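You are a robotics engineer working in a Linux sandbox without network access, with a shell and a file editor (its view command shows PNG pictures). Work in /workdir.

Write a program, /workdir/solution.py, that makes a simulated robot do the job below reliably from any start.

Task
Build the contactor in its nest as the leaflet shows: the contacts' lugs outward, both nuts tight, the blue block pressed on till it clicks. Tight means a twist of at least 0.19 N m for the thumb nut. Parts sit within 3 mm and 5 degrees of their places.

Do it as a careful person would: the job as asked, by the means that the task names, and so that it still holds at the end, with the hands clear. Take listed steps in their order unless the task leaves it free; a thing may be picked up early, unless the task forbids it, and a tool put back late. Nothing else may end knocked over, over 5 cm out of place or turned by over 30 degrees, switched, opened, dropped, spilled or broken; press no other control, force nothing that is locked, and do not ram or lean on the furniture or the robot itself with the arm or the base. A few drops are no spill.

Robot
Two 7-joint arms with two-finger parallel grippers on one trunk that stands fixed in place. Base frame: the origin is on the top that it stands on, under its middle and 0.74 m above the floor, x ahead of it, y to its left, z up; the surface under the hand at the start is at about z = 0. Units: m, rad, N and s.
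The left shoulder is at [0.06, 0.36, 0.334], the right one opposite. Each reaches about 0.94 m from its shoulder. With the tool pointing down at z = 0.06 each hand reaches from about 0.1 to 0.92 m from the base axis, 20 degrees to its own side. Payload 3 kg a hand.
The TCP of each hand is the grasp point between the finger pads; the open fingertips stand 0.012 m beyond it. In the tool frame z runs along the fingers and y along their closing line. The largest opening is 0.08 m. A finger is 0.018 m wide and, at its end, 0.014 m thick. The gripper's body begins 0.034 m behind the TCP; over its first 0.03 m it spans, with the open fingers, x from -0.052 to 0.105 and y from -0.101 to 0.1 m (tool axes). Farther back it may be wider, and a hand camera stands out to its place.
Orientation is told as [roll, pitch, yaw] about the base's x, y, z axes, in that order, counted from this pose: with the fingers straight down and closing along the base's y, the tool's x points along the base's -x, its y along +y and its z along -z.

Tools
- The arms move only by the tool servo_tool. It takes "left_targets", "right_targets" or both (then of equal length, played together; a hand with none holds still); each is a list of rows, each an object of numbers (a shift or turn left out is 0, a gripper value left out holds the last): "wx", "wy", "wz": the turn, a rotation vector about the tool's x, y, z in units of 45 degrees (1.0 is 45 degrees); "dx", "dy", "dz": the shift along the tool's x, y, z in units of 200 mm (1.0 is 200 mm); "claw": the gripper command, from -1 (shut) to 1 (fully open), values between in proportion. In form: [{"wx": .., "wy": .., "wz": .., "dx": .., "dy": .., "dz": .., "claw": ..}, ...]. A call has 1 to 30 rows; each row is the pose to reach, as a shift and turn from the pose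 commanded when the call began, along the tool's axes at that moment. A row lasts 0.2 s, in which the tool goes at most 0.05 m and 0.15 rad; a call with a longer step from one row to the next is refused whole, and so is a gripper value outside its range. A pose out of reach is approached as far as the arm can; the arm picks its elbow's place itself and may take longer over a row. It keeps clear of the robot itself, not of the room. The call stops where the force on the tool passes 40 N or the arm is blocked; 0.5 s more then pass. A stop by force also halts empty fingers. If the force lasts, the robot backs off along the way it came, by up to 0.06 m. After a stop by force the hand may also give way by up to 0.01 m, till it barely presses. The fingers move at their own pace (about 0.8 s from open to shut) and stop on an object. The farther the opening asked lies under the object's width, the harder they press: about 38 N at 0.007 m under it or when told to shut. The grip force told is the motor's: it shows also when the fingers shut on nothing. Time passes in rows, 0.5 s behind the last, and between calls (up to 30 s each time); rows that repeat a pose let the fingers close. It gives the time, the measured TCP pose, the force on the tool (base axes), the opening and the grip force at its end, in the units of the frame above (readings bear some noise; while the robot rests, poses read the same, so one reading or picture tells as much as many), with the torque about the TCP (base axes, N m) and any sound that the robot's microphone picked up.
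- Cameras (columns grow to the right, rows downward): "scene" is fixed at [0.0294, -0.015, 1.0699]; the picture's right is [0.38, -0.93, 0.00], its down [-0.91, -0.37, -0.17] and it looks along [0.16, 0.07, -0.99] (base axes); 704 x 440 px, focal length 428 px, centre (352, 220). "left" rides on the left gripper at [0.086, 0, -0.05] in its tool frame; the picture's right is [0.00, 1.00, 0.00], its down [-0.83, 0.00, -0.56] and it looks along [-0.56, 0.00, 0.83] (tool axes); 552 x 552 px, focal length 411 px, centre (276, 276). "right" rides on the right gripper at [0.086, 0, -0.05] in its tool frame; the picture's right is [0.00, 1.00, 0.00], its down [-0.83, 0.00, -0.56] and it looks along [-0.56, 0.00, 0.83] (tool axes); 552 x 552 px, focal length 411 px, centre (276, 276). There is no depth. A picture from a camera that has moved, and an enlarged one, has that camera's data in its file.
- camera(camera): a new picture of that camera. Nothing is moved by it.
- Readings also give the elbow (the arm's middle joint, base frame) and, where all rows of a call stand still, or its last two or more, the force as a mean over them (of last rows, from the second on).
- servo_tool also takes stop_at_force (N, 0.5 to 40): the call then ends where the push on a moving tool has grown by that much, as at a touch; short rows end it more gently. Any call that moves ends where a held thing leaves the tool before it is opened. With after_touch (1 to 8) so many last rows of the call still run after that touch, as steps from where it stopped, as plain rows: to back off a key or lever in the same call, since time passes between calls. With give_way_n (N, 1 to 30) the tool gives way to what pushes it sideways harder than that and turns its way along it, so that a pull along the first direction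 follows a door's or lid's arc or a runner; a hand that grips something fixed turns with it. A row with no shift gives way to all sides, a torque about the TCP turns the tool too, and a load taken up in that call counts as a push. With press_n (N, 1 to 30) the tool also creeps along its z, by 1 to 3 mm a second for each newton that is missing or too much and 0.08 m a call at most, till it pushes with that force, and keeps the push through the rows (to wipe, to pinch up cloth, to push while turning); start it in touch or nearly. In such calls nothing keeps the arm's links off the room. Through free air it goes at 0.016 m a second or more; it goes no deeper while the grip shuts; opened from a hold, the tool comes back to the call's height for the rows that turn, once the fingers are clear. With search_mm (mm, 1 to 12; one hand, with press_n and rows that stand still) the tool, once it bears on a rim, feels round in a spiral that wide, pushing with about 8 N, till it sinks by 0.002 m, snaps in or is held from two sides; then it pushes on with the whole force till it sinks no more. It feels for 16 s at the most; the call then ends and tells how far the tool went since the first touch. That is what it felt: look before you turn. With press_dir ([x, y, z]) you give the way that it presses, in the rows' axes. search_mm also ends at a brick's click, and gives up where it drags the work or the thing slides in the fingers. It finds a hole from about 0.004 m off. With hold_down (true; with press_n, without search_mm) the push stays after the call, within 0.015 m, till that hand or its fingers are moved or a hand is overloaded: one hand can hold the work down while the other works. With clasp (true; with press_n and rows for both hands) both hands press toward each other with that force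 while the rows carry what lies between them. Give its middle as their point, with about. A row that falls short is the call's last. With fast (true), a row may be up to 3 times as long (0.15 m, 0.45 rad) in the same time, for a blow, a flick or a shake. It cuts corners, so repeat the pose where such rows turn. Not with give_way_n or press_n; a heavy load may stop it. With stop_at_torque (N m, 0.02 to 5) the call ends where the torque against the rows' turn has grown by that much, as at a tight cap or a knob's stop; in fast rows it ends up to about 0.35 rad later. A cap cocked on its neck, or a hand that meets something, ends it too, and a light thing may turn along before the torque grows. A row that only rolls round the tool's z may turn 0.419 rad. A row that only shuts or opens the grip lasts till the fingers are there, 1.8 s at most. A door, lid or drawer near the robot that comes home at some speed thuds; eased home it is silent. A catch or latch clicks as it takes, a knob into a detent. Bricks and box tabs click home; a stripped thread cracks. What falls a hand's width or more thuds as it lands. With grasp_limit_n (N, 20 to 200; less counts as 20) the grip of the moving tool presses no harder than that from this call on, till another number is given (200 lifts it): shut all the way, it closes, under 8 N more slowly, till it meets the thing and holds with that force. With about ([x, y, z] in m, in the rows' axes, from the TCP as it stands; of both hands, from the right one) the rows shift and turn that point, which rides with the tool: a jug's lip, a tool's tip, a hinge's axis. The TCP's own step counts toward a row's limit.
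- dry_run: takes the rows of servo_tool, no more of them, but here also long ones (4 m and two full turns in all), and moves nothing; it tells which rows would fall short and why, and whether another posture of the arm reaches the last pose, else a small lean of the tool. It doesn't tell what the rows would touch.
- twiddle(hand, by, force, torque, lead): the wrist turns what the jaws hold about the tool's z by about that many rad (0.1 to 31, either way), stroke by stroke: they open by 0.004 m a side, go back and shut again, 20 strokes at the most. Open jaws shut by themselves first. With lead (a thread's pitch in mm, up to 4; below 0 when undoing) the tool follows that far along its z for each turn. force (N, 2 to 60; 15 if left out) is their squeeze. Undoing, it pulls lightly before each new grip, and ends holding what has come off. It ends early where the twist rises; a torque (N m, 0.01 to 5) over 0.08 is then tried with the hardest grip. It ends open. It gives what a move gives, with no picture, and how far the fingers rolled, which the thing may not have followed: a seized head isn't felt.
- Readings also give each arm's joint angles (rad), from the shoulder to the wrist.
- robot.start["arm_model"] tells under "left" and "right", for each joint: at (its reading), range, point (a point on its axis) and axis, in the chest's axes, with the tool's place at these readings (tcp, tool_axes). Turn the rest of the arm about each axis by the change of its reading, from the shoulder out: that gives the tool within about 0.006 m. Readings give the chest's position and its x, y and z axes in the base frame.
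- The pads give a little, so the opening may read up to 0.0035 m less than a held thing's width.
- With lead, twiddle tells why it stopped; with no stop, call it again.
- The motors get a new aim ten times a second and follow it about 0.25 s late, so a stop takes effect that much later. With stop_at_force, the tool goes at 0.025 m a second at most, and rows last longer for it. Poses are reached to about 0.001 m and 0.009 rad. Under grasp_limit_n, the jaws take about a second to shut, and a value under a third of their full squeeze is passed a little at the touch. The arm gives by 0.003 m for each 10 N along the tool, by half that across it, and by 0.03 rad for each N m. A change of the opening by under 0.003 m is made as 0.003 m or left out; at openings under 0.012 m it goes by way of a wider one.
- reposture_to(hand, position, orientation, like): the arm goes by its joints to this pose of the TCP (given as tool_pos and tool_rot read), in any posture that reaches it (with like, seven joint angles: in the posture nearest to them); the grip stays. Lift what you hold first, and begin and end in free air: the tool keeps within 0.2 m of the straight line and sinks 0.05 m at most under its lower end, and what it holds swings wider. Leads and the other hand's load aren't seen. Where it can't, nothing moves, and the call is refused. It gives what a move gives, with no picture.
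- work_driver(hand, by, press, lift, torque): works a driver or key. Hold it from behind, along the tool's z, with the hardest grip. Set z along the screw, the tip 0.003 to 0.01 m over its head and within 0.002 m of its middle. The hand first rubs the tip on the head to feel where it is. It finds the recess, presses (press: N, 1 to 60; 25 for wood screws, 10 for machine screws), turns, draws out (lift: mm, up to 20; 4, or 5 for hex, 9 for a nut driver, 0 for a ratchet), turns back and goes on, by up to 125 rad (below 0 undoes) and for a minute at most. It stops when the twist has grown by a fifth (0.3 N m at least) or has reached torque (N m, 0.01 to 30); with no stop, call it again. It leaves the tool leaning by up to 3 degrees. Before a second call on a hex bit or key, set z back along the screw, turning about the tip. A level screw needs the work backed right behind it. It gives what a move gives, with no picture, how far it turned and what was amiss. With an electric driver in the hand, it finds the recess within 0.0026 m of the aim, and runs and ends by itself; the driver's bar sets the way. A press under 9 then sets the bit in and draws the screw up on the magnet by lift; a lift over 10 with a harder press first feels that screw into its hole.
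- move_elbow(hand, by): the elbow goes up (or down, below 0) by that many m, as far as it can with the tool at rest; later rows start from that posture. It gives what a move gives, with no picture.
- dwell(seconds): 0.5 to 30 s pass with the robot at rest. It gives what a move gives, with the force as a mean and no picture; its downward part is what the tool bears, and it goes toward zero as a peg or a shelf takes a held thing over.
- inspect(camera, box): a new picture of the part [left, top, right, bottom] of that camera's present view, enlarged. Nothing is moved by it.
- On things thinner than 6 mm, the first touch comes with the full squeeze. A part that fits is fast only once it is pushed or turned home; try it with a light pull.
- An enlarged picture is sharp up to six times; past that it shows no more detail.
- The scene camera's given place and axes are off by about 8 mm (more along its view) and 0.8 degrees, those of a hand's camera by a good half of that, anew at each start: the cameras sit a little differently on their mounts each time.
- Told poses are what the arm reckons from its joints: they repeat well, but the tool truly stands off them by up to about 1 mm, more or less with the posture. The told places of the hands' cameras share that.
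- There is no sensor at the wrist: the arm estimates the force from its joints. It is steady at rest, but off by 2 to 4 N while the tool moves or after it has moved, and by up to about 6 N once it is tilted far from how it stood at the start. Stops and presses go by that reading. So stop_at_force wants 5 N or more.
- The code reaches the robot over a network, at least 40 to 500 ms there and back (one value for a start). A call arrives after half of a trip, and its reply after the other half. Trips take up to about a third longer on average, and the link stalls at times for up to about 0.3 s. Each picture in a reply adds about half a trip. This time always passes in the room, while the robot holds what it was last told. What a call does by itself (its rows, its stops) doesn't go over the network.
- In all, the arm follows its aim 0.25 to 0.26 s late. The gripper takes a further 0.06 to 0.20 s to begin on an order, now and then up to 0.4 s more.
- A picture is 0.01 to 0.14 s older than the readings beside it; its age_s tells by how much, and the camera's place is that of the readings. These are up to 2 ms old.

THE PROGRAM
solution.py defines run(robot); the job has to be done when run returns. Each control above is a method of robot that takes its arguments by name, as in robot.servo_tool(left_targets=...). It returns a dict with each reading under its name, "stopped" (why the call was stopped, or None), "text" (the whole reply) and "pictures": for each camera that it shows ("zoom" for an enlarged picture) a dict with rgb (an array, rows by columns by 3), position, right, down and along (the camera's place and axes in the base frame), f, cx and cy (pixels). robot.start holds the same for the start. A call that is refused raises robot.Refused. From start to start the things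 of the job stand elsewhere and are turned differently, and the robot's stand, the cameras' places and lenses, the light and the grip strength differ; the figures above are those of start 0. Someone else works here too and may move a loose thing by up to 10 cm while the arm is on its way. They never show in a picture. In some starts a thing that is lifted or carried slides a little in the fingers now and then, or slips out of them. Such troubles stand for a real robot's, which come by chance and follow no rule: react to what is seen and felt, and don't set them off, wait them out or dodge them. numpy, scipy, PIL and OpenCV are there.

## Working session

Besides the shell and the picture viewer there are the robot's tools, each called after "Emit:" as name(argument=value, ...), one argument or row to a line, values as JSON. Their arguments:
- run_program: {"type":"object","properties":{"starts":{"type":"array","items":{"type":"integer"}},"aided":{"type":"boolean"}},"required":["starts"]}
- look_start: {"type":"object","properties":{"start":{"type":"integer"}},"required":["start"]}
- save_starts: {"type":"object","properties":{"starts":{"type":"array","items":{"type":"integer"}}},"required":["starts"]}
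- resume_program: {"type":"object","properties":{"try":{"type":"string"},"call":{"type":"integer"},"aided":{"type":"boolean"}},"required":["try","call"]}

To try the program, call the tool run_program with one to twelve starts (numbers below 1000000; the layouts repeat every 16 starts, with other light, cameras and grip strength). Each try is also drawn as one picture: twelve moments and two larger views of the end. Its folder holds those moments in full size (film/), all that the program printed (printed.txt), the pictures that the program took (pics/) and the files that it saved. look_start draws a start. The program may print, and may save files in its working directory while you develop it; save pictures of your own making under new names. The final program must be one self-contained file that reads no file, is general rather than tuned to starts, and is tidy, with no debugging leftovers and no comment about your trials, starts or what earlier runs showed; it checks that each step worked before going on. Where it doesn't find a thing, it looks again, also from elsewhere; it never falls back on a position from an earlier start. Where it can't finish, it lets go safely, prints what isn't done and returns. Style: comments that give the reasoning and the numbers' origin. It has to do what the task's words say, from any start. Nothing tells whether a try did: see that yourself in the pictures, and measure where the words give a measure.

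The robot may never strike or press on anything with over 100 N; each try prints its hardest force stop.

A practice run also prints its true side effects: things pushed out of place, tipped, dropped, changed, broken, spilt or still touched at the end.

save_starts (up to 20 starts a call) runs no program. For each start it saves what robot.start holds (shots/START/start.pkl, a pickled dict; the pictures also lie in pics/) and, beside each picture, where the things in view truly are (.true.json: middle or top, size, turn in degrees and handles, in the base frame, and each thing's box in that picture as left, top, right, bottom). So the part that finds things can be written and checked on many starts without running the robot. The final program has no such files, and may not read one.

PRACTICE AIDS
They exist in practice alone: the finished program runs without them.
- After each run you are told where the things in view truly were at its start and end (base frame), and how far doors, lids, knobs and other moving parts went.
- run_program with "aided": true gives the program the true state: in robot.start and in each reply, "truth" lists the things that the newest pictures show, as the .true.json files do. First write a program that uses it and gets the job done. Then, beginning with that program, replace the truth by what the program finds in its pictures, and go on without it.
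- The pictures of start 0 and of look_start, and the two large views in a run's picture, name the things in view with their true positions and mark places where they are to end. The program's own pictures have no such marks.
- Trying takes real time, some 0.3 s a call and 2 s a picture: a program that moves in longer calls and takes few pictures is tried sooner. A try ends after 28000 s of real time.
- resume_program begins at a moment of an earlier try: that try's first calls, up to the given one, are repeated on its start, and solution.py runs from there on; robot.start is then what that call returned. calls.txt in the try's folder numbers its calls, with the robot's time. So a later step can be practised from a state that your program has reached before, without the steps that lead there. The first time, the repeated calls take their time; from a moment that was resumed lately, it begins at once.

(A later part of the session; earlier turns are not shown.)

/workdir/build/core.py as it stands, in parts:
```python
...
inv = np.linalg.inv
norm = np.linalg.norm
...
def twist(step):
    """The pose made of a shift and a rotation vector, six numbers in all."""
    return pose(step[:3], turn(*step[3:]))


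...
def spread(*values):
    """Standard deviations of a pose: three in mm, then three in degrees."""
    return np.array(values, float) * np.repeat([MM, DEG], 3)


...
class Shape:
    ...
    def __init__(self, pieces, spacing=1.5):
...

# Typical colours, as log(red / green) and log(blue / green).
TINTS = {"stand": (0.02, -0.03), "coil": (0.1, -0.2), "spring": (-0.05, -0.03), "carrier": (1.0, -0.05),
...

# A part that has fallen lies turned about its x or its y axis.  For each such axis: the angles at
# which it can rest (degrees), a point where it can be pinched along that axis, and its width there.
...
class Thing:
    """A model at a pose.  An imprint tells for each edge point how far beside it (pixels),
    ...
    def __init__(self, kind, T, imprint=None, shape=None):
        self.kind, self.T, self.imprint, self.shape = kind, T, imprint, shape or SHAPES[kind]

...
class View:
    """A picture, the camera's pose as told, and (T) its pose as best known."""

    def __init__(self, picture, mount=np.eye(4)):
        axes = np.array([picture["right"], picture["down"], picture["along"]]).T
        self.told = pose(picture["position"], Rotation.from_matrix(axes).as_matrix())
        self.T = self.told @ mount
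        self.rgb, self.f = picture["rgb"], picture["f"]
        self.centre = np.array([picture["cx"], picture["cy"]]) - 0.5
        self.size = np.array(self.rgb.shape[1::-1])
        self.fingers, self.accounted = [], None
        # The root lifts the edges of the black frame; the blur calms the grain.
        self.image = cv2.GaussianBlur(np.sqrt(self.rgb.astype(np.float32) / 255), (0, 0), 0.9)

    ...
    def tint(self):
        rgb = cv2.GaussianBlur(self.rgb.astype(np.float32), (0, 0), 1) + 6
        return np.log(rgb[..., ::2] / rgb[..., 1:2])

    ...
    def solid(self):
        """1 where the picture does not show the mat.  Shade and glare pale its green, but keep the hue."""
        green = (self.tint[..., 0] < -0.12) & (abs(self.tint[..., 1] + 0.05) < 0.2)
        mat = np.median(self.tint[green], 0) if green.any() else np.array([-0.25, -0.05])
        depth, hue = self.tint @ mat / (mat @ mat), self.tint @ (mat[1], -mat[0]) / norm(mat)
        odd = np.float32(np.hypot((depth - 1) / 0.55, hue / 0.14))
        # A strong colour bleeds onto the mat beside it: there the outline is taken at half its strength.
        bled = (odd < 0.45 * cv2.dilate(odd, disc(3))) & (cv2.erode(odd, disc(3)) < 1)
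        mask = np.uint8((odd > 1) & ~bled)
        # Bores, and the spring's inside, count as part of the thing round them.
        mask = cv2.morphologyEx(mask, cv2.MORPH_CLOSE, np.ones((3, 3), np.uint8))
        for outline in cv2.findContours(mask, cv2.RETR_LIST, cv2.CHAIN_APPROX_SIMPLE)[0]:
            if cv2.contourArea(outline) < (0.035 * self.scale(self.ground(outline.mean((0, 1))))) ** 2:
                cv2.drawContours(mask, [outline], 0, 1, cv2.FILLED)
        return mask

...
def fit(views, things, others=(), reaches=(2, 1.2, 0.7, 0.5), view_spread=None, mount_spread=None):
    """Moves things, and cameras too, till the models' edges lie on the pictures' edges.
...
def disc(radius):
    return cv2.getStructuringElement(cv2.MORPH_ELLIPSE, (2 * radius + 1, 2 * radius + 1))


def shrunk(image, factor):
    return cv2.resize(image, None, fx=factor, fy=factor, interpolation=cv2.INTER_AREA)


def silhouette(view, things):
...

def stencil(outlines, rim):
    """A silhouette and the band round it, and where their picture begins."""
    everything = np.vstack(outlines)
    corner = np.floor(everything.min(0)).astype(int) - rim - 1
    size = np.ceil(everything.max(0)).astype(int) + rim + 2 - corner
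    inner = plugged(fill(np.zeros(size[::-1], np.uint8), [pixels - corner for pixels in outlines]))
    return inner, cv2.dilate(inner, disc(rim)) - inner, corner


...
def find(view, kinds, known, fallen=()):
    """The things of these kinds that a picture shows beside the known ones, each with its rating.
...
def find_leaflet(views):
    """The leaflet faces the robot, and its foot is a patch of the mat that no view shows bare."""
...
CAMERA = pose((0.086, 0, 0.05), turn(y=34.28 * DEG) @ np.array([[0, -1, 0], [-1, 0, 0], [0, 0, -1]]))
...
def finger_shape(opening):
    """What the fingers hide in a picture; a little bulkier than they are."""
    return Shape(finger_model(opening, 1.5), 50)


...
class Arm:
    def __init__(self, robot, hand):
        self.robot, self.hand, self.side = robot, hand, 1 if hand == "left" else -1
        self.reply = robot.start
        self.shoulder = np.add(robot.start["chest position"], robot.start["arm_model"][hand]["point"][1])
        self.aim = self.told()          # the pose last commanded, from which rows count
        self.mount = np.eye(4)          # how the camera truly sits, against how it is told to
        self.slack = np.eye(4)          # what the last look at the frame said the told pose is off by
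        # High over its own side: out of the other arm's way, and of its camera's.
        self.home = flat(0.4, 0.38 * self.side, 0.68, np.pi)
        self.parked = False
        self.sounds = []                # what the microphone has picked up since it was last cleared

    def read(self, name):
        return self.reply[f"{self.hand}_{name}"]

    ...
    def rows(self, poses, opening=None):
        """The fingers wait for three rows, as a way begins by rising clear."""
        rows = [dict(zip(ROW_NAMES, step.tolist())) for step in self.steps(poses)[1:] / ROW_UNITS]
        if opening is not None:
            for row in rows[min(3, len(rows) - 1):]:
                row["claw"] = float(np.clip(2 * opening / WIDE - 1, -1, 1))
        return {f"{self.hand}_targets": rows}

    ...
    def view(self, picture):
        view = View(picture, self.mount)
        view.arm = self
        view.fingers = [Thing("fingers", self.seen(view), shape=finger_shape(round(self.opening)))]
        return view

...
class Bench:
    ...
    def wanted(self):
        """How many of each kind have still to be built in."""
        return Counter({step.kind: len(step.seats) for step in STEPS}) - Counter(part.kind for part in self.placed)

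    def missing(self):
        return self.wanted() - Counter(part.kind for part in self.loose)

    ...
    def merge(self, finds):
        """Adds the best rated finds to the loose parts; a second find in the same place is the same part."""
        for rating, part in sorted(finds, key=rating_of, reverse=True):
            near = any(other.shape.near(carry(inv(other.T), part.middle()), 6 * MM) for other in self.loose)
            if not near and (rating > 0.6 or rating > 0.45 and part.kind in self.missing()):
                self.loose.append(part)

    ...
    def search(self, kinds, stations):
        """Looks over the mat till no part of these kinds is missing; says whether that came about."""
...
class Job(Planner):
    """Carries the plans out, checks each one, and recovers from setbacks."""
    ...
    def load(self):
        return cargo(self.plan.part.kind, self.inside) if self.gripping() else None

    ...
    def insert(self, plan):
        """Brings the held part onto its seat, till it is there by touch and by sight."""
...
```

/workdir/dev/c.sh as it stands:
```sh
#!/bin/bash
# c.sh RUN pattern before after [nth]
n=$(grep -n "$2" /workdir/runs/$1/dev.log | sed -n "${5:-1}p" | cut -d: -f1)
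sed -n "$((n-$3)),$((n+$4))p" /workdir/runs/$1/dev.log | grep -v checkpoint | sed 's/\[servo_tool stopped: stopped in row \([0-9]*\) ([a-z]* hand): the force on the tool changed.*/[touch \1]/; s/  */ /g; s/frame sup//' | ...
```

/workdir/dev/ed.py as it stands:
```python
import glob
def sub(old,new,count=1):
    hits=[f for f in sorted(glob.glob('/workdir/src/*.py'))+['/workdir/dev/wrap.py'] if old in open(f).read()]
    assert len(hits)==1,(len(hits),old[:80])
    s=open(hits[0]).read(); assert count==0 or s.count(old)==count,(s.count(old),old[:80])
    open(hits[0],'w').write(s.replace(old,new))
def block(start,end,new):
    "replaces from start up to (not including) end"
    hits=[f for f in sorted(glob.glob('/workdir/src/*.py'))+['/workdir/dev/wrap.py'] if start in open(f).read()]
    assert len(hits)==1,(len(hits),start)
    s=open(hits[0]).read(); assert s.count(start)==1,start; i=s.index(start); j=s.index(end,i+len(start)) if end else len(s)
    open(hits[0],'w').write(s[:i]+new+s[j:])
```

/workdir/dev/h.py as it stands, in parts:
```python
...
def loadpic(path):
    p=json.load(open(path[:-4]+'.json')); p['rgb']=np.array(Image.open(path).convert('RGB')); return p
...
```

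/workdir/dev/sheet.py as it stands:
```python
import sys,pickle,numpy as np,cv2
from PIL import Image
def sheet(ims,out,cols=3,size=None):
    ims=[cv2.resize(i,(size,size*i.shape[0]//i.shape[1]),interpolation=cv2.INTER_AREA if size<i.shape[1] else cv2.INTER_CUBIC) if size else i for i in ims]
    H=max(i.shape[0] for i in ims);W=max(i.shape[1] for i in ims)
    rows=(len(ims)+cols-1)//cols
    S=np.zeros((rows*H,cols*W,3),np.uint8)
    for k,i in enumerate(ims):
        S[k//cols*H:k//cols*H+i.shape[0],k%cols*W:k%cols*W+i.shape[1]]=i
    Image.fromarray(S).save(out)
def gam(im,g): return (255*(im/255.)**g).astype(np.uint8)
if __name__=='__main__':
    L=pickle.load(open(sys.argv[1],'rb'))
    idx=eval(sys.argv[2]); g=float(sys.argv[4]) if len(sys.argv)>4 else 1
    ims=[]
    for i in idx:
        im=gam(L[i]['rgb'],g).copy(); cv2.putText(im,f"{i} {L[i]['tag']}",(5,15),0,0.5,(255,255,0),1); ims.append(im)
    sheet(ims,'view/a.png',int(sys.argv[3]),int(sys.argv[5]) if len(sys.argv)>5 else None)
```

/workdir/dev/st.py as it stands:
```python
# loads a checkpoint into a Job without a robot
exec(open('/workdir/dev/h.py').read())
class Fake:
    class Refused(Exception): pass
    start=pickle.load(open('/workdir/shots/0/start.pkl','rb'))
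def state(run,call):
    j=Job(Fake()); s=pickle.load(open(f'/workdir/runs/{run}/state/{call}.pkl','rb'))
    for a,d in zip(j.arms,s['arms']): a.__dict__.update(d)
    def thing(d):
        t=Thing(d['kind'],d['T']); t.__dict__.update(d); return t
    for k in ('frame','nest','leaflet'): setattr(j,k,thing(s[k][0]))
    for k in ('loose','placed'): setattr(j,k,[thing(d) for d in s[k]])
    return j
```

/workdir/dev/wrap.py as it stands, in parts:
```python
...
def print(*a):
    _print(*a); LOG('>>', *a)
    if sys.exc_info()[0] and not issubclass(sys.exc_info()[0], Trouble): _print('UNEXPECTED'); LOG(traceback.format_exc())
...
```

View /workdir/view/a.png

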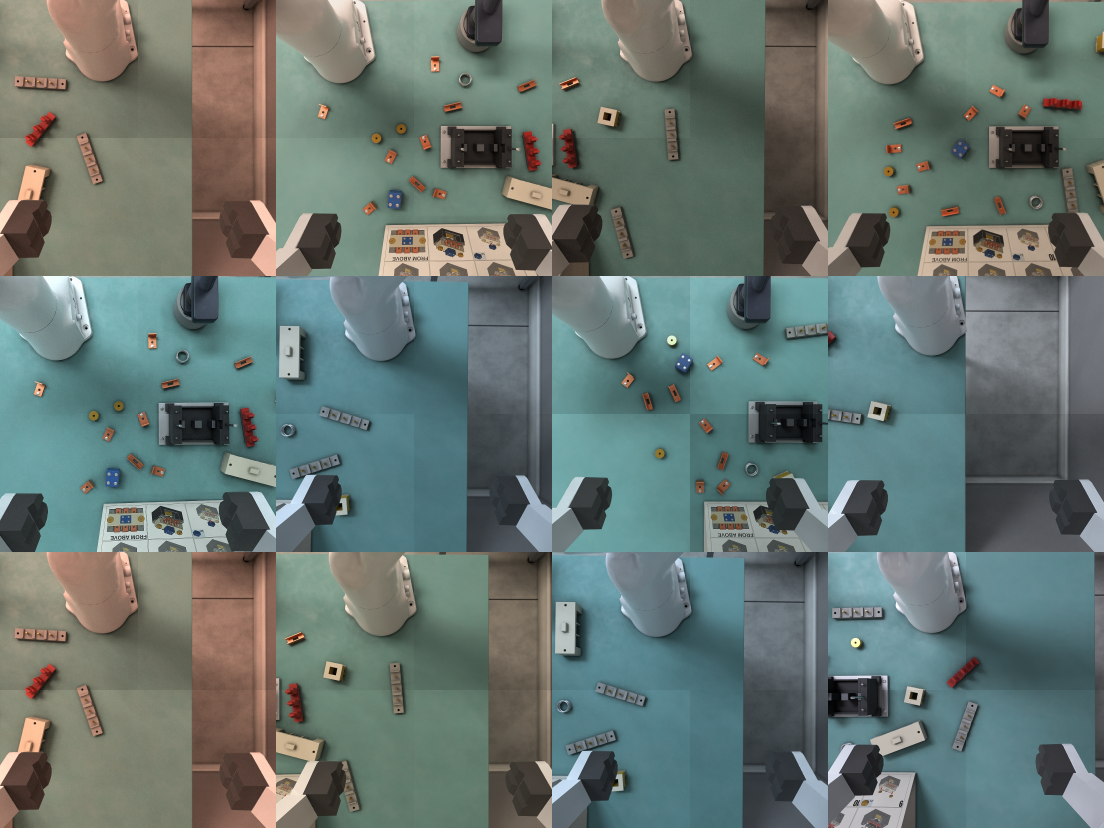

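```bash
cd /workdir; cat > dev/t_cast2.py <<'E'
exec(open('/workdir/dev/h.py').read())
out=pickle.load(open('/tmp/cast.pkl','rb')); rows=[]
for o in out:
    s=o['small']; f=np.vstack([s[250:270,6:22].reshape(-1,3),s[250:270,-22:-6].reshape(-1,3)]); ft=np.median(np.log(f[:,::2]/f[:,1:2]),0)
    fs=sorted(glob.glob(o['run']+f"/pics/*_{o['hand']}.png"),key=lambda f:int(os.path.basename(f).split('_')[0]))[1:5]
    ims=[np.array(Image.open(f).convert('RGB')).astype(np.float32) for f in fs]
    if not ims: continue
    g=[im[...,1] for im in ims]
    noise=np.mean([np.median(abs(x-cv2.GaussianBlur(x,(0,0),1.5)))*1.48 for x in g]); bright=np.mean([np.median(x) for x in g])
    sharp=np.mean([np.percentile(norm(np.gradient(cv2.GaussianBlur(x,(0,0),0.6)),axis=0),99.7)/np.percentile(norm(np.gradient(cv2.GaussianBlur(x,(0,0),3)),axis=0),99.7) for x in g])
    rows.append((o['st'],o['hand']=='left',*o['mode'],*ft,bright,noise,sharp))
r=np.array(rows,float)
print('mat - fingers',(r[:,2:4]-r[:,4:6]).mean(0),(r[:,2:4]-r[:,4:6]).std(0),'corr',np.corrcoef(r[:,2],r[:,4])[0,1],np.corrcoef(r[:,3],r[:,5])[0,1]); print(r[r[:,0]==121])
for k,n in ((6,'bright'),(7,'noise'),(8,'sharp')):
    print(n,np.percentile(r[:,k],[0,1,5,25,50,75,95,99,100]).round(2), r[np.argsort(r[:,k])[[0,1,-2,-1]],0])
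run='/workdir/runs/051_start121'
for f in sorted(glob.glob(run+'/pics/*_left.png'),key=lambda f:int(os.path.basename(f).split('_')[0])):
    v=View(loadpic(f)); t=v.tint.reshape(-1,2); H,xe,ye=np.histogram2d(t[:,0],t[:,1],bins=100,range=[[-.7,.3],[-.5,.5]]); H=cv2.GaussianBlur(H,(0,0),2); i,k=np.unravel_index(H.argmax(),H.shape); print('%.2f,%.2f'%(xe[i],ye[k]),end=' ')
E
python3 dev/t_cast2.py
```

```text
mat - fingers [-0.281 -0.015] [0.008 0.006] corr 0.9792268561694796 0.9856359867655953
[[121.      1.     -0.015  -0.145   0.253  -0.13  131.75    2.71    2.826]
 [121.      0.     -0.245  -0.015   0.013   0.006 137.25    2.343   3.612]]
bright [ 80.    94.89 102.21 115.88 124.12 130.25 145.04 149.17 155.75] [45. 19. 31. 57.]
noise [0.85 0.88 0.94 1.16 1.59 2.12 2.69 2.77 2.81] [28. 43. 38. 65.]
sharp [2.41 2.43 2.54 2.89 3.2  3.51 3.91 4.09 4.22] [10. 18. 51. 27.]
0.29,-0.17 -0.03,-0.15 -0.02,-0.15 -0.01,-0.15 -0.02,-0.15 -0.01,-0.15 -0.02,-0.15 -0.01,-0.15 -0.01,-0.18 -0.01,-0.16 0.00,-0.16 0.00,-0.16 0.00,-0.17 0.00,-0.16 -0.01,-0.16 -0.01,-0.15 -0.01,-0.15 -0.01,-0.17 0.00,-0.15 0.00,-0.16 -0.04,-0.15 -0.01,-0.15 
```

```bash
cd /workdir; cat > dev/t_cast3.py <<'E'
exec(open('/workdir/dev/h.py').read())
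out=pickle.load(open('/tmp/cast.pkl','rb')); rows=[]; ims=[]
for o in out:
    f=f"{o['run']}/pics/000_{o['hand']}.png"
    if not os.path.exists(f): continue
    v=View(loadpic(f)); v.fingers=[Thing('fingers',v.T@inv(CAMERA),shape=finger_shape(80))]
    m=cv2.erode(silhouette(v,v.fingers),disc(15))>0
    px=v.rgb[m]+1.0; g=np.median(px[:,1:2]/px,0); px2=np.median(px,0); g2=px.mean(0)[1]/px.mean(0)
    rows.append((o['st'],*o['mode'],*np.log(g[::2]),*np.log(g2[::2]),m.sum(),px2[1]))
    if len(ims)<7 or o['st']==121: im=v.rgb.copy(); im[cv2.morphologyEx(np.uint8(m),cv2.MORPH_GRADIENT,disc(1))>0]=(255,0,255); ims.append(shrunk(im,0.5))
r=np.array(rows); print(len(r))
for a in (3,5):
    res=r[:,1:3]+r[:,a:a+2]; print('gain mean',r[:,a:a+2].mean(0),'mat after',res.mean(0),res.std(0),res.min(0),res.max(0),res[r[:,0]==121])
print(r[:,7].min(),r[:,8].min(),r[:,8].max())
sheet(ims,'/workdir/view/a.png',5)
E
python3 dev/t_cast3.py; ls runs/051_start121/pics | head -4
```

```text
178
gain mean [-0.016  0.03 ] mat after [-0.28  -0.011] [0.008 0.007] [-0.303 -0.028] [-0.259  0.007] [[-0.303 -0.   ]
 [-0.275 -0.015]]
gain mean [-0.012  0.03 ] mat after [-0.277 -0.011] [0.008 0.007] [-0.296 -0.028] [-0.255  0.01 ] [[-0.294 -0.002]
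 [-0.272 -0.016]]
24591.0 39.0 149.0
000_left.json
000_left.png
000_right.json
000_right.png
```

View /workdir/view/a.png

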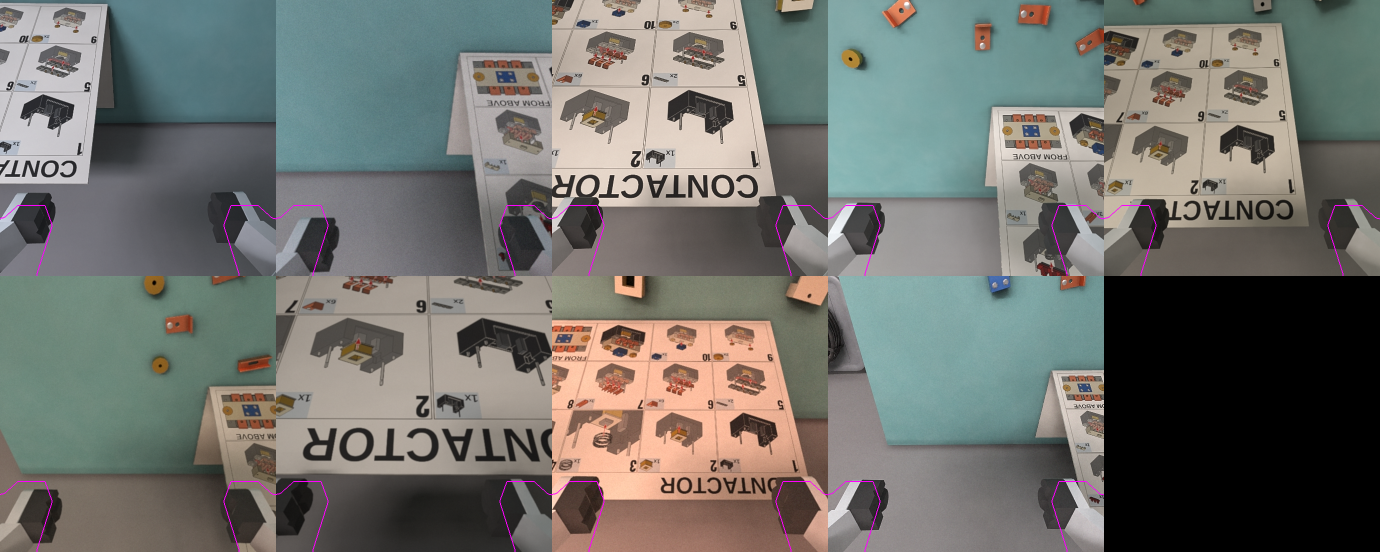

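```bash
cd /workdir; python3 - <<'E'
import sys; sys.path.insert(0,'/workdir/dev')
from ed import *
sub('''    def __init__(self, picture, mount=np.eye(4)):''','''    def __init__(self, picture, mount=np.eye(4), gains=1.0):''')
sub('''        self.rgb, self.f = picture["rgb"], picture["f"]''','''        self.rgb, self.gains, self.f = picture["rgb"], gains, picture["f"]''')
sub('''        rgb = cv2.GaussianBlur(self.rgb.astype(np.float32), (0, 0), 1) + 6
''','''        rgb = cv2.GaussianBlur(np.float32(self.rgb * self.gains), (0, 0), 1) + 6
''')
sub('''abs(self.tint[..., 1] + 0.05) < 0.2)''','''abs(self.tint[..., 1]) < 0.2)''')
sub('''np.array([-0.25, -0.05])''','''np.array(TINTS["mat"])''')
block('''# Typical colours, as log''','''# A part that has fallen''','''# Typical colours once grey is balanced out, as log(red / green) and log(blue / green).
TINTS = {"stand": (0, 0), "coil": (0.09, -0.17), "spring": (-0.06, 0), "carrier": (1.0, -0.02), "rail": (0, 0),
         "contact": (0.5, -0.32), "bridge": (0.54, -0.32), "chute": (0.04, -0.09), "nut": (0.24, -0.82),
         "block": (-0.31, 0.38), "mat": (-0.28, -0.01)}

''')
sub('''def stencil(outlines, rim):''','''def white_balance(view):
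    """The gains for red, green and blue that undo a camera's colour cast: the fingers are plain grey."""
    grey = view.rgb[cv2.erode(silhouette(view, view.fingers), disc(15)) > 0].mean(0)
    return grey[1] / grey


def stencil(outlines, rim):''')
sub('''        self.sounds = []                # what the microphone has picked up since it was last cleared
''','''        self.sounds = []                # what the microphone has picked up since it was last cleared
        self.gains = 1.0
        self.gains = white_balance(self.view(robot.start["pictures"][hand]))
''')
sub('''View(picture, self.mount)''','''View(picture, self.mount, self.gains)''')
E
cat > dev/t_wb.py <<'E'
exec(open('/workdir/dev/st.py').read())
import re
def stock(run,wb):
    fs=sorted(glob.glob(run+'/pics/*.png'),key=lambda f:int(os.path.basename(f).split('_')[0])); z=[f for f in fs if 'zoom' in f][:16]
    F=Fake(); F.start={**Fake.start,'pictures':{h:loadpic(f'{run}/pics/000_{h}.png') for h in('left','right')}}
    j=Job(F); log=open(run+'/dev.log').read()
    for a in j.arms:
        m=re.search(f'gauge {a.hand} (.*) frame (.*) nest',log); a.mount=twist(np.array(m[1].split(),float)*spread(*[1]*6))
        if a.hand=='left': T=twist(np.array(m[2].split(),float)*spread(*[1]*6))
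        if not wb: a.gains=np.exp([-0.012,0,0.03])
    views=[]
    for i in range(4):
        t=[[loadpic(z[4*i+2*y+x]) for x in (0,1)] for y in (0,1)]
        views.append(j.arms[i//2].view({**t[0][0],'rgb':np.vstack([np.hstack([a['rgb'] for a in r]) for r in t])}))
    j.frame,j.nest=Thing('frame',T),Thing('nest',T); j.leaflet=find_leaflet(views)
    fit(views,{j.leaflet:spread(4,4,0,0,0,1.5)},reaches=(8,6,4,3))
    fd=[f for v in views for f in find(v,j.wanted(),j.fixed)]; j.merge(fd)
    r={id(t):s for s,t in fd}; rs=sorted((r[id(t)],t.kind) for t in j.loose)
    print(os.path.basename(run),wb,len(j.loose),dict(j.missing()),'mean %.2f'%np.mean([x for x,_ in rs]),' '.join('%.2f %s'%x for x in rs[:3]),flush=True)
for r in sys.argv[1:]:
    for wb in (0,1): stock('/workdir/runs/'+r,wb)
E
ls -d runs/04[134]_start{65,49,53,76,72} runs/03*_start{17,33,6,19,20,49} 2>/dev/null; python3 dev/t_wb.py 051_start121 044_start65 051_start133
```

```text
runs/030_start17
runs/030_start19
runs/031_start17
runs/032_start20
runs/033_start6
runs/034_start33
runs/041_start49
runs/044_start65
runs/044_start72
051_start121 0 16 {'rail': 2} mean 0.82 0.46 carrier 0.52 chute 0.80 spring
051_start121 1 18 {} mean 0.84 0.63 chute 0.77 carrier 0.79 rail
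044_start65 0 18 {} mean 0.86 0.77 bridge 0.80 chute 0.81 rail
044_start65 1 18 {} mean 0.86 0.78 bridge 0.79 chute 0.81 rail
051_start133 0 18 {} mean 0.85 0.79 spring 0.80 carrier 0.82 chute
051_start133 1 18 {} mean 0.85 0.79 chute 0.79 spring 0.81 carrier
```

```bash
cd /workdir; dev/c.sh 051_start133 "closed to 0.0" 32 32 | grep -v "off \|\[dry\]" | cut -c1-150
```

```text
 639 held 0.1 0.6 -0.4 0.0 -0.1 0.2 sup 0.66 open 45.0 pic 168
 641 held 0.1 0.6 -0.3 0.0 -0.1 0.2 sup 0.79 open 45.0 pic 169
 643 held 0.2 0.7 -0.3 0.0 -0.1 0.2 sup 0.71 open 45.0 pic 170
 643 left 2.0
 646 SITS bridge 0.4 -0.1 0.1 0.5 0.5 0.2 sup 0.93 0.55 0.40 0.45 0.50 pic 171
 649 short -0.5 2.7 2.5 -0.3 0.2 -0.3 at (400,377,682) 180d [-0.08, -0.449, 0.019, 1.592, 0.005, 1.997, -0.066]
 650 short -0.5 2.7 2.5 -0.3 0.2 -0.3 at (400,377,682) 180d [-0.08, -0.449, 0.019, 1.592, 0.005, 1.997, -0.066]
 653 PICK bridge right (302,-474,-0) 73d w 15.8 hand (304,-475,19) 163d tilt 15 -> MAT (220,-20,0) 120d drop None rest 0 0
 656 reconsider bridge rest 0 pic 172
 661 took 0.1 -0.3 -0.5 0.1 -0.2 0.2 z 0.1 sup 0.83 open 15.1 pic 173
 666 held -0.1 -0.3 -0.6 0.1 -0.2 0.1 sup 0.77 open 15.1 pic 174
 668 [touch 5]
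 676 PICK bridge left (220,-20,0) 120d w 45.8 hand (220,-20,17) -60d -> (0,0,83) 180d drop 0.0025 rest 0 0
 678 short 1.5 -2.7 1.9 -0.4 -0.0 0.0 at (252,47,176) -18d [1.117, -0.253, -0.108, 2.822, -0.038, 0.567, -2.402]
 679 short 3.2 -1.8 2.7 -0.2 0.1 0.4 at (220,-24,68) -59d [1.197, 0.22, -0.017, 2.662, 0.026, 0.262, -3.023]
 680 short 3.1 -1.9 2.8 -0.2 0.1 0.4 at (220,-24,68) -59d [1.197, 0.22, -0.017, 2.662, 0.026, 0.262, -3.023]
 681 reconsider bridge rest 0 pic 176
 683 reconsider bridge rest 0 pic 177
 687 took -0.2 0.6 -0.3 0.2 0.1 -0.2 z 0.4 sup 0.99 open 45.0 pic 178
 690 [servo_tool stopped: stopped in row 14 (left hand): the held thing left the tool; the commanded pose is now the]
 690 [sound] heard thud
 690 >> Setback: the left arm stopped on its way: stopped in row 14 (left hand): the held thing left the tool; the commanded pose is now the measured 
 690 RECOVER at (233,-102,155) 9d gripping False
 711 HUNT bridge [ 250. -199. 97.] sup 0.56 (229,-113,63) 97d tilt 88 rest 3 slant 46 pics [184, 185, 186] cpu 19
 713 PICK bridge right (229,-113,63) 97d tilt 88 w 10.900288988839883 hand (234,-111,70) -86d tilt 15 -> MAT (235,0,22) 90d tilt 87 drop None rest 3 3
 719 >> Setback: the fingers closed to 0.0 mm on the bridge
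 719 RECOVER at (235,-112,68) -89d tilt 15 gripping False
 722 new bridge (232,-97,23) 179d tilt 90 rest 3 pic 188
 728 PICK bridge left (232,-97,23) 179d tilt 90 w 15.8 hand (233,-88,30) 89d tilt 30 -> MAT (259,0,7) 90d tilt 10 drop None rest 3 0
 732 gone nut (409,-320,0) 0d pic 189
 732 new nut (410,-321,-0) -0d rest 0 pic 189
 732 reconsider bridge rest 3 pic 189
 732 not sighted bridge pic 189
 735 reconsider bridge rest 3 pic 190
 735 not sighted bridge pic 190
 741 >> Setback: the fingers closed to 0.0 mm on the bridge
 741 RECOVER at (232,-90,29) 89d tilt 30 gripping False
 744 gone nut (410,-321,-0) -0d pic 192
 744 new nut (410,-320,0) -0d rest 0 pic 192
 747 short -3.2 1.4 -0.7 0.0 0.1 -0.2 at (403,379,679) 180d [-0.099, -0.447, 0.028, 1.599, 0.014, 1.988, -0.072]
 748 short -3.2 1.4 -0.7 0.0 0.1 -0.2 at (403,379,679) 180d [-0.099, -0.447, 0.028, 1.599, 0.014, 1.988, -0.072]
 764 HUNT bridge [232. -90. 15.] sup 0.84 (241,-95,4) -0d tilt 9 rest 0 slant 9 pics [197, 198, 199] cpu 19
 770 PICK bridge left (241,-95,4) -0d tilt 9 w 15.80000384248315 hand (241,-82,19) 90d tilt 15 -> MAT (219,-21,4) -60d tilt 9 drop None rest 0 0
 778 took -1.0 0.8 0.2 0.3 0.4 1.0 z 4.8 sup 0.85 open 15.1 pic 201
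 782 held -0.9 0.7 0.3 0.3 0.4 1.0 sup 0.64 open 15.1 pic 202
 784 [touch 5]
 788 PICK bridge left (220,-20,0) -60d w 45.8 hand (220,-20,17) 120d -> (0,0,83) 180d drop 0.0025 rest 0 0
 791 reconsider bridge rest 0 pic 204
 793 reconsider bridge rest 0 pic 205
 797 took -0.4 0.6 0.2 0.0 -0.1 -0.0 z 0.4 sup 0.90 open 45.5 pic 206
 801 held -0.4 0.6 0.3 0.0 -0.1 0.1 sup 0.76 open 45.5 pic 207
 803 held -0.4 0.6 0.3 0.1 -0.2 0.1 sup 0.70 open 45.5 pic 208
 805 held -0.4 0.6 0.3 0.1 -0.3 0.1 sup 0.76 open 45.5 pic 209
```

```bash
cd /workdir; python3 - <<'E'
import glob,os,json,numpy as np
run='runs/047_start105'
calls=[l.split() for l in open(run+'/calls.txt')]
p=sorted((os.path.basename(f) for f in glob.glob(run+'/pics/*.png')),key=lambda f:int(f.split('_')[0]))
p=iter([x for x in p if not x.startswith('000')]); t0=0; line=''; off=0
for x in calls:
    t=float(x[1]); k=x[3]
    if k in('camera','inspect'):
        b=next(p); j=json.load(open(f'{run}/pics/{b[:-4]}.json')); o=int(b.split('_')[0])-int(x[0])
        if int(x[0])>490: print(line,'|',x[0],b[:-4],(np.array(j['position'])*1e3).round().astype(int),'+%d'%(o-off) if o!=off else '')
        line=''; off=o
    elif k!='dry_run': line+=' %s%.1f'%(k[0],t-t0)
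    t0=t
print(line)
E
```

```text
 s2.0 s1.4 | 491 536_left [300   9 190] 
 s3.8 | 495 540_left [ 291 -211  115] 
 s1.1 s1.3 s1.7 | 500 545_left [ 293 -211   68] 
 s1.5 s4.1 | 505 550_left [303  39 176] 
 s1.6 | 507 552_left [300  39 170] 
 s1.4 | 509 554_left [301  38 166] 
 s2.0 | 511 556_left [302  38 159] 
 s1.9 | 513 558_left [302  38 153] 
 s1.5 s1.4 | 516 562_left [301  38 191] +1
 s4.1 | 520 566_left [339 209 115] 
 s1.3 | 522 568_left [338 206 107] 
 s1.3 s1.9 s1.8 | 526 572_left [338 206  85] 
 s1.6 s4.3 | 530 576_left [303  39 217] 
 s1.6 | 532 578_left [301  36 212] 
 s1.4 | 534 580_left [301  37 207] 
 s7.3 | 536 582_left [302  37 161] 
 s1.4 s1.9 | 539 585_left [302  37 233] 
 s3.6 | 543 590_left [ 316 -264  115] +1
 s1.1 s1.5 s1.5 | 548 595_left [ 315 -265   68] 
 s1.5 s3.3 | 553 600_left [358 -39 202] 
 s1.8 | 555 602_left [357 -42 196] 
 s1.5 | 557 604_left [357 -42 192] 
 s2.5 | 559 606_left [356 -41 182] 
 t69.2 | 561 609_left [ 269 -187  178] +1
 s2.0 t59.2 | 564 613_left [ 269 -187  176] +1
 s1.8 t55.5 | 567 617_left [348 -33 176] +1
 s2.1 t15.1 | 570 620_left [362 -46 177] 
 s1.7 t12.5 s1.1 s1.5 | 575 625_left [366 -49 216] 
 s2.9 | 579 629_left [ 213 -111  115] 
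 s1.1 s1.5 s1.2 | 584 634_left [ 213 -113   68] 
 s1.5 s3.3 | 589 640_left [377  54 202] +1
 s1.6 | 591 642_left [377  53 195] 
 s1.5 | 593 644_left [378  53 190] 
 s2.7 | 595 646_left [377  53 180] 
 t64.0 | 597 649_left [338 -68 179] +1
 s1.8 t69.2 | 600 653_left [337 -69 177] +1
 s1.8 t35.4 | 603 656_left [310  96 175] 
 s1.7 t16.1 | 606 659_left [343  86 177] 
 s1.8 t12.5 s1.0 s1.5 | 611 665_left [346  84 216] +1
 s5.1 r1.2 s5.4 | 618 672_right [ 264 -451  117] 
 s1.6 | 620 674_right [ 266 -448   94] 
 s1.4 s1.9 s1.5 | 624 678_right [ 266 -448   74] 
 s1.7 s5.6 s1.7 | 629 683_right [ 301 -135  207] 
 s1.7 | 631 685_right [ 301 -136  198] 
 s1.6 | 633 687_right [ 301 -137  191] 
 s2.7 | 635 689_right [ 301 -136  183] 
 s4.1 s1.3 s2.0 s1.4 s1.7 | 641 696_right [ 301 -136  220] +1
 s6.6 s0.9 s1.7 r1.6
```

```bash
cd /workdir; cat > dev/seq.py <<'E'
import glob,os,json,sys,numpy as np
def seq(run,lo=0,hi=1e9):
    calls=[l.split() for l in open(run+'/calls.txt')]
    p=sorted((os.path.basename(f) for f in glob.glob(run+'/pics/*.png')),key=lambda f:int(f.split('_')[0]))
    p=iter([x for x in p if not x.startswith('000')]); t0=0; line=''; out=[]
    for x in calls:
        t=float(x[1]); k=x[3]
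        if k in('camera','inspect'):
            b=next(p); j=json.load(open(f'{run}/pics/{b[:-4]}.json'))
            if lo<=int(x[0])<=hi: out.append(f"{line} | {x[0]} {b[:-4]} {(np.array(j['position'])*1e3).round().astype(int)}")
            line=''
        elif k!='dry_run': line+=' %s%.1f'%(k[0],t-t0)
        t0=t
    return out
E
python3 - <<'E'
import sys; sys.path.insert(0,'/workdir/dev')
from seq import *
for r in sorted(glob.glob('/workdir/runs/04[67]_*')): print(r[-12:],seq(r)[-1])
print('\n'.join(l for l in seq('/workdir/runs/047_start105',60,492)))
E
```

```text
046_start100  s4.5 s1.5 s1.7 s1.7 | 829 891_left [387 100 220]
046_start101  s4.1 s1.2 s1.5 s1.5 s1.6 | 997 1061_left [ 251 -112  217]
046_start102  s4.0 s1.3 s1.0 s1.4 | 711 767_left [388  -3 220]
046_start103  s4.0 s1.2 s1.5 s1.4 | 718 775_left [384  51 220]
/046_start96  s4.0 s1.2 s1.4 s1.4 s1.5 | 733 789_right [387 147 220]
/046_start97  s4.0 s1.2 s1.9 s1.4 s1.6 | 677 734_left [301  85 218]
/046_start98  s4.4 s1.3 s1.6 s1.5 | 649 707_right [212  50 221]
/046_start99  s4.0 s1.3 s1.9 s1.4 s1.7 | 667 721_left [303  35 220]
047_start104  s4.0 s1.1 s1.2 s1.4 | 755 810_left [298 136 220]
047_start105  s4.1 s1.3 s2.0 s1.4 s1.7 | 641 696_right [ 301 -136  220]
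047_start106  s4.1 s1.2 s1.7 s1.4 | 712 769_left [298  35 221]
047_start107  s4.4 s1.5 s1.3 s1.6 | 676 736_right [250 -86 222]
047_start108  s2.3 s1.9 s1.8 s1.7 | 779 839_left [211 -28 154]
047_start109  s4.2 s1.3 s1.1 s1.5 | 670 725_right [213 -50 221]
047_start110  s4.0 s1.1 s1.4 s1.3 | 718 773_right [300  15 221]
047_start111  s4.1 s1.1 s1.9 s1.4 s1.6 | 628 681_right [216  98 219]
047_start117  s4.1 s1.2 s2.0 s1.5 s1.6 | 894 955_left [ 248 -114  216]
 s4.1 | 61 073_left [ 429 -122  255]
 s6.6 s2.1 | 67 081_left [336 -13 136]
 s1.4 s1.8 s1.3 | 71 086_left [338 -11  87]
 s1.6 s2.1 | 75 090_left [359  82 112]
 s1.9 s1.9 s1.1 s1.5 | 80 096_left [358  79 127]
 s5.3 | 85 102_left [389 145  91]
 s1.5 s1.3 s1.6 | 89 107_left [390 146  45]
 s1.7 s4.9 | 93 112_left [327  72  70]
 s2.0 s1.8 s1.1 s1.5 | 98 117_left [325  71  85]
 s6.7 s1.9 | 103 124_left [ 366 -100  116]
 s1.3 s1.3 s1.7 | 107 128_left [368 -98  85]
 s1.6 s4.7 | 111 133_left [302  45 144]
 s1.5 | 113 135_left [303  43 137]
 s1.2 | 115 137_left [301  44 133]
 s1.3 | 117 139_left [302  42 132]
 s1.2 | 119 141_left [302  43 133]
 s6.1 | 121 144_left [302  43  97]
 s1.8 s1.9 | 124 147_left [302  43 159]
 s2.7 | 128 151_left [380 -96 115]
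 s1.4 s1.7 s1.1 | 132 156_left [378 -98  67]
 s1.6 s3.3 | 136 160_left [358  19 127]
 s1.8 | 138 162_left [357  17 122]
 s1.5 | 140 164_left [356  18 116]
 s2.3 | 142 167_left [356  18 107]
 s1.5 s1.5 | 145 170_left [356  18 144]
 s5.7 s1.6 r1.9 s5.9 | 153 179_right [329 150 116]
 s1.4 | 155 181_right [326 148 108]
 s1.4 s2.3 s1.2 | 159 186_right [325 147  79]
 s1.7 s3.7 | 163 190_right [ 303 -136  202]
 s3.6 | 165 192_right [ 301 -136  144]
 s1.3 | 167 195_right [ 300 -137  141]
 s1.2 | 169 197_right [ 301 -136  140]
 s2.4 | 171 199_right [ 300 -136  133]
 s1.5 s2.1 | 174 202_right [ 299 -136  218]
 s3.7 | 178 206_right [366 249 116]
 s1.1 | 181 210_right [362 248  89]
 s1.1 s1.2 s1.6 | 186 215_right [362 247  78]
 s1.6 s4.1 | 191 220_right [421 -49 178]
 s2.7 | 193 223_right [416 -52 158]
 s1.6 | 195 225_right [416 -52 154]
 s3.0 | 197 227_right [418 -51 142]
 s1.7 s1.7 | 200 230_right [417 -51 193]
 s4.5 | 206 237_right [134  86 117]
 s1.0 | 209 240_right [129  84  89]
 s1.1 s1.9 s1.3 | 214 245_right [130  84  65]
 s1.5 s2.5 | 219 250_right [261 143  92]
 s2.1 s1.7 s1.1 s1.5 | 225 257_right [262 143 106]
 s4.3 | 229 261_right [348 260 117]
 s1.1 s1.3 s1.6 | 234 266_right [347 260  78]
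 s1.5 s3.7 | 239 272_right [359 -49 178]
 s2.1 | 241 274_right [356 -52 159]
 s1.3 | 243 276_right [355 -52 154]
 s2.4 | 245 278_right [356 -52 143]
 s1.3 s1.7 | 248 281_right [356 -52 194]
 s6.7 s0.8 r5.2 s6.7 s0.8 | 257 291_left [426 167 115]
 s1.4 | 259 293_left [423 165  86]
 s1.4 s1.5 s1.0 | 263 298_left [423 165  75]
 s1.7 s3.0 | 267 302_left [256  39 177]
 s1.6 | 269 304_left [254  37 170]
 s1.3 | 271 306_left [254  37 165]
 s2.5 | 273 308_left [255  37 153]
 s1.3 s1.4 | 276 311_left [255  37 192]
 s4.3 | 280 316_left [ 441 -263  115]
 s1.5 | 282 318_left [ 438 -264   86]
 s1.4 s1.4 s1.3 | 286 322_left [ 437 -263   75]
 s1.6 s4.3 | 290 326_left [257   9 178]
 s1.8 | 292 328_left [255   5 171]
 s1.3 | 294 330_left [254   5 165]
 s2.5 | 296 332_left [254   5 154]
 s1.3 s1.5 | 299 336_left [254   5 194]
 s4.9 | 303 340_left [ 88  71 116]
 s1.1 s1.5 s1.1 | 308 345_left [89 71 74]
 s1.5 s4.9 | 313 350_left [348   9 178]
 s1.8 | 315 353_left [348   7 169]
 s1.3 | 317 355_left [348   6 166]
 s2.5 | 319 357_left [348   6 154]
 s1.3 s1.5 | 322 360_left [347   6 194]
 s4.9 | 326 364_left [  96 -150  115]
 s1.1 s1.5 s1.1 | 331 369_left [  97 -151   73]
 s1.5 s5.3 | 336 375_left [256  70 177]
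 s2.1 | 338 377_left [253  58 174]
 s1.6 | 340 379_left [256  67 166]
 s1.4 | 342 381_left [256  66 165]
 s2.7 | 344 383_left [256  67 152]
 s1.3 s1.4 | 347 386_left [256  67 193]
 s2.5 | 351 390_left [143  54 115]
 s1.0 s1.5 s1.1 | 356 395_left [144  55  74]
 s1.5 s2.9 | 361 401_left [349  40 179]
 s1.7 | 363 403_left [350  38 170]
 s1.3 | 365 405_left [348  38 166]
 s1.4 | 367 407_left [350  38 166]
 s1.4 | 369 409_left [348  38 164]
 s2.5 | 371 411_left [349  38 152]
 s1.3 s1.5 | 374 414_left [349  38 193]
 s6.7 s0.8 s1.7 r1.2 s4.5 | 384 425_right [ 181 -421  164]
 s2.5 | 387 428_right [ 190 -440  251]
 s2.5 | 390 431_right [ 182 -421  164]
 s1.0 s1.3 s1.1 | 395 436_right [ 180 -420  124]
 s1.5 s2.9 | 400 441_right [ 357 -280  151]
 s2.1 s1.7 s1.5 s1.5 | 405 446_right [ 355 -279  166]
 s6.7 s0.9 | 410 452_right [ 444 -330  116]
 s1.4 | 412 454_right [ 443 -327   87]
 s1.4 s1.5 s1.0 | 416 458_right [ 441 -327   74]
 s1.7 s3.9 | 420 462_right [ 348 -105  179]
 s1.6 | 422 464_right [ 347 -106  170]
 s1.4 | 424 466_right [ 347 -105  166]
 s1.3 | 426 468_right [ 347 -106  165]
 s1.3 | 428 470_right [ 348 -105  165]
 s2.8 | 430 472_right [ 348 -105  152]
 s1.3 s1.5 | 433 475_right [ 348 -105  194]
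 s3.6 | 437 480_right [316  76 117]
 s1.3 | 439 482_right [313  73  79]
 s1.3 s1.3 s1.6 | 443 486_right [313  73  67]
 s1.7 s3.9 | 447 490_right [ 302 -105  177]
 s1.8 | 449 492_right [ 299 -108  169]
 s1.5 | 451 494_right [ 298 -108  165]
 s2.0 | 453 496_right [ 299 -108  159]
 s1.8 | 455 498_right [ 299 -108  153]
 s1.4 s1.5 | 458 501_right [ 299 -108  191]
 s6.7 s1.7 r1.0 s6.6 s2.1 s1.7 | 468 512_left [ 342 -149  114]
 s1.4 s1.3 s1.8 | 472 516_left [ 342 -150   67]
 s1.6 s3.0 | 476 520_left [304   9 175]
 s1.6 | 478 522_left [301   8 170]
 s1.5 | 480 524_left [300   9 164]
 s1.5 | 482 526_left [301   9 164]
 s1.4 | 484 528_left [301   9 164]
 s2.0 | 486 531_left [301   9 158]
 s1.8 | 488 533_left [301   9 153]
 s2.0 s1.4 | 491 536_left [300   9 190]
```

```bash
cd /workdir && cat dev/build.sh && dev/build.sh && md5sum solution.py && wc -l solution.py && awk 'length>120' solution.py | head; python3 -c "import ast,sys; ast.parse(open('/workdir/solution.py').read()); print('ok')"; python3 -m pyflakes solution.py 2>&1 | head
```

```text
#!/bin/bash
# usage: build.sh [extra dev file appended]
cd /workdir
cat src/*.py > build/core.py
cat build/core.py "$@" > solution.py
python3 -m py_compile solution.py && wc -l solution.py
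2471 solution.py
3d1ed1f3a3a40307d7a05d29553d3d1c  solution.py
2471 solution.py
ok
python3.13: No module named pyflakes
```

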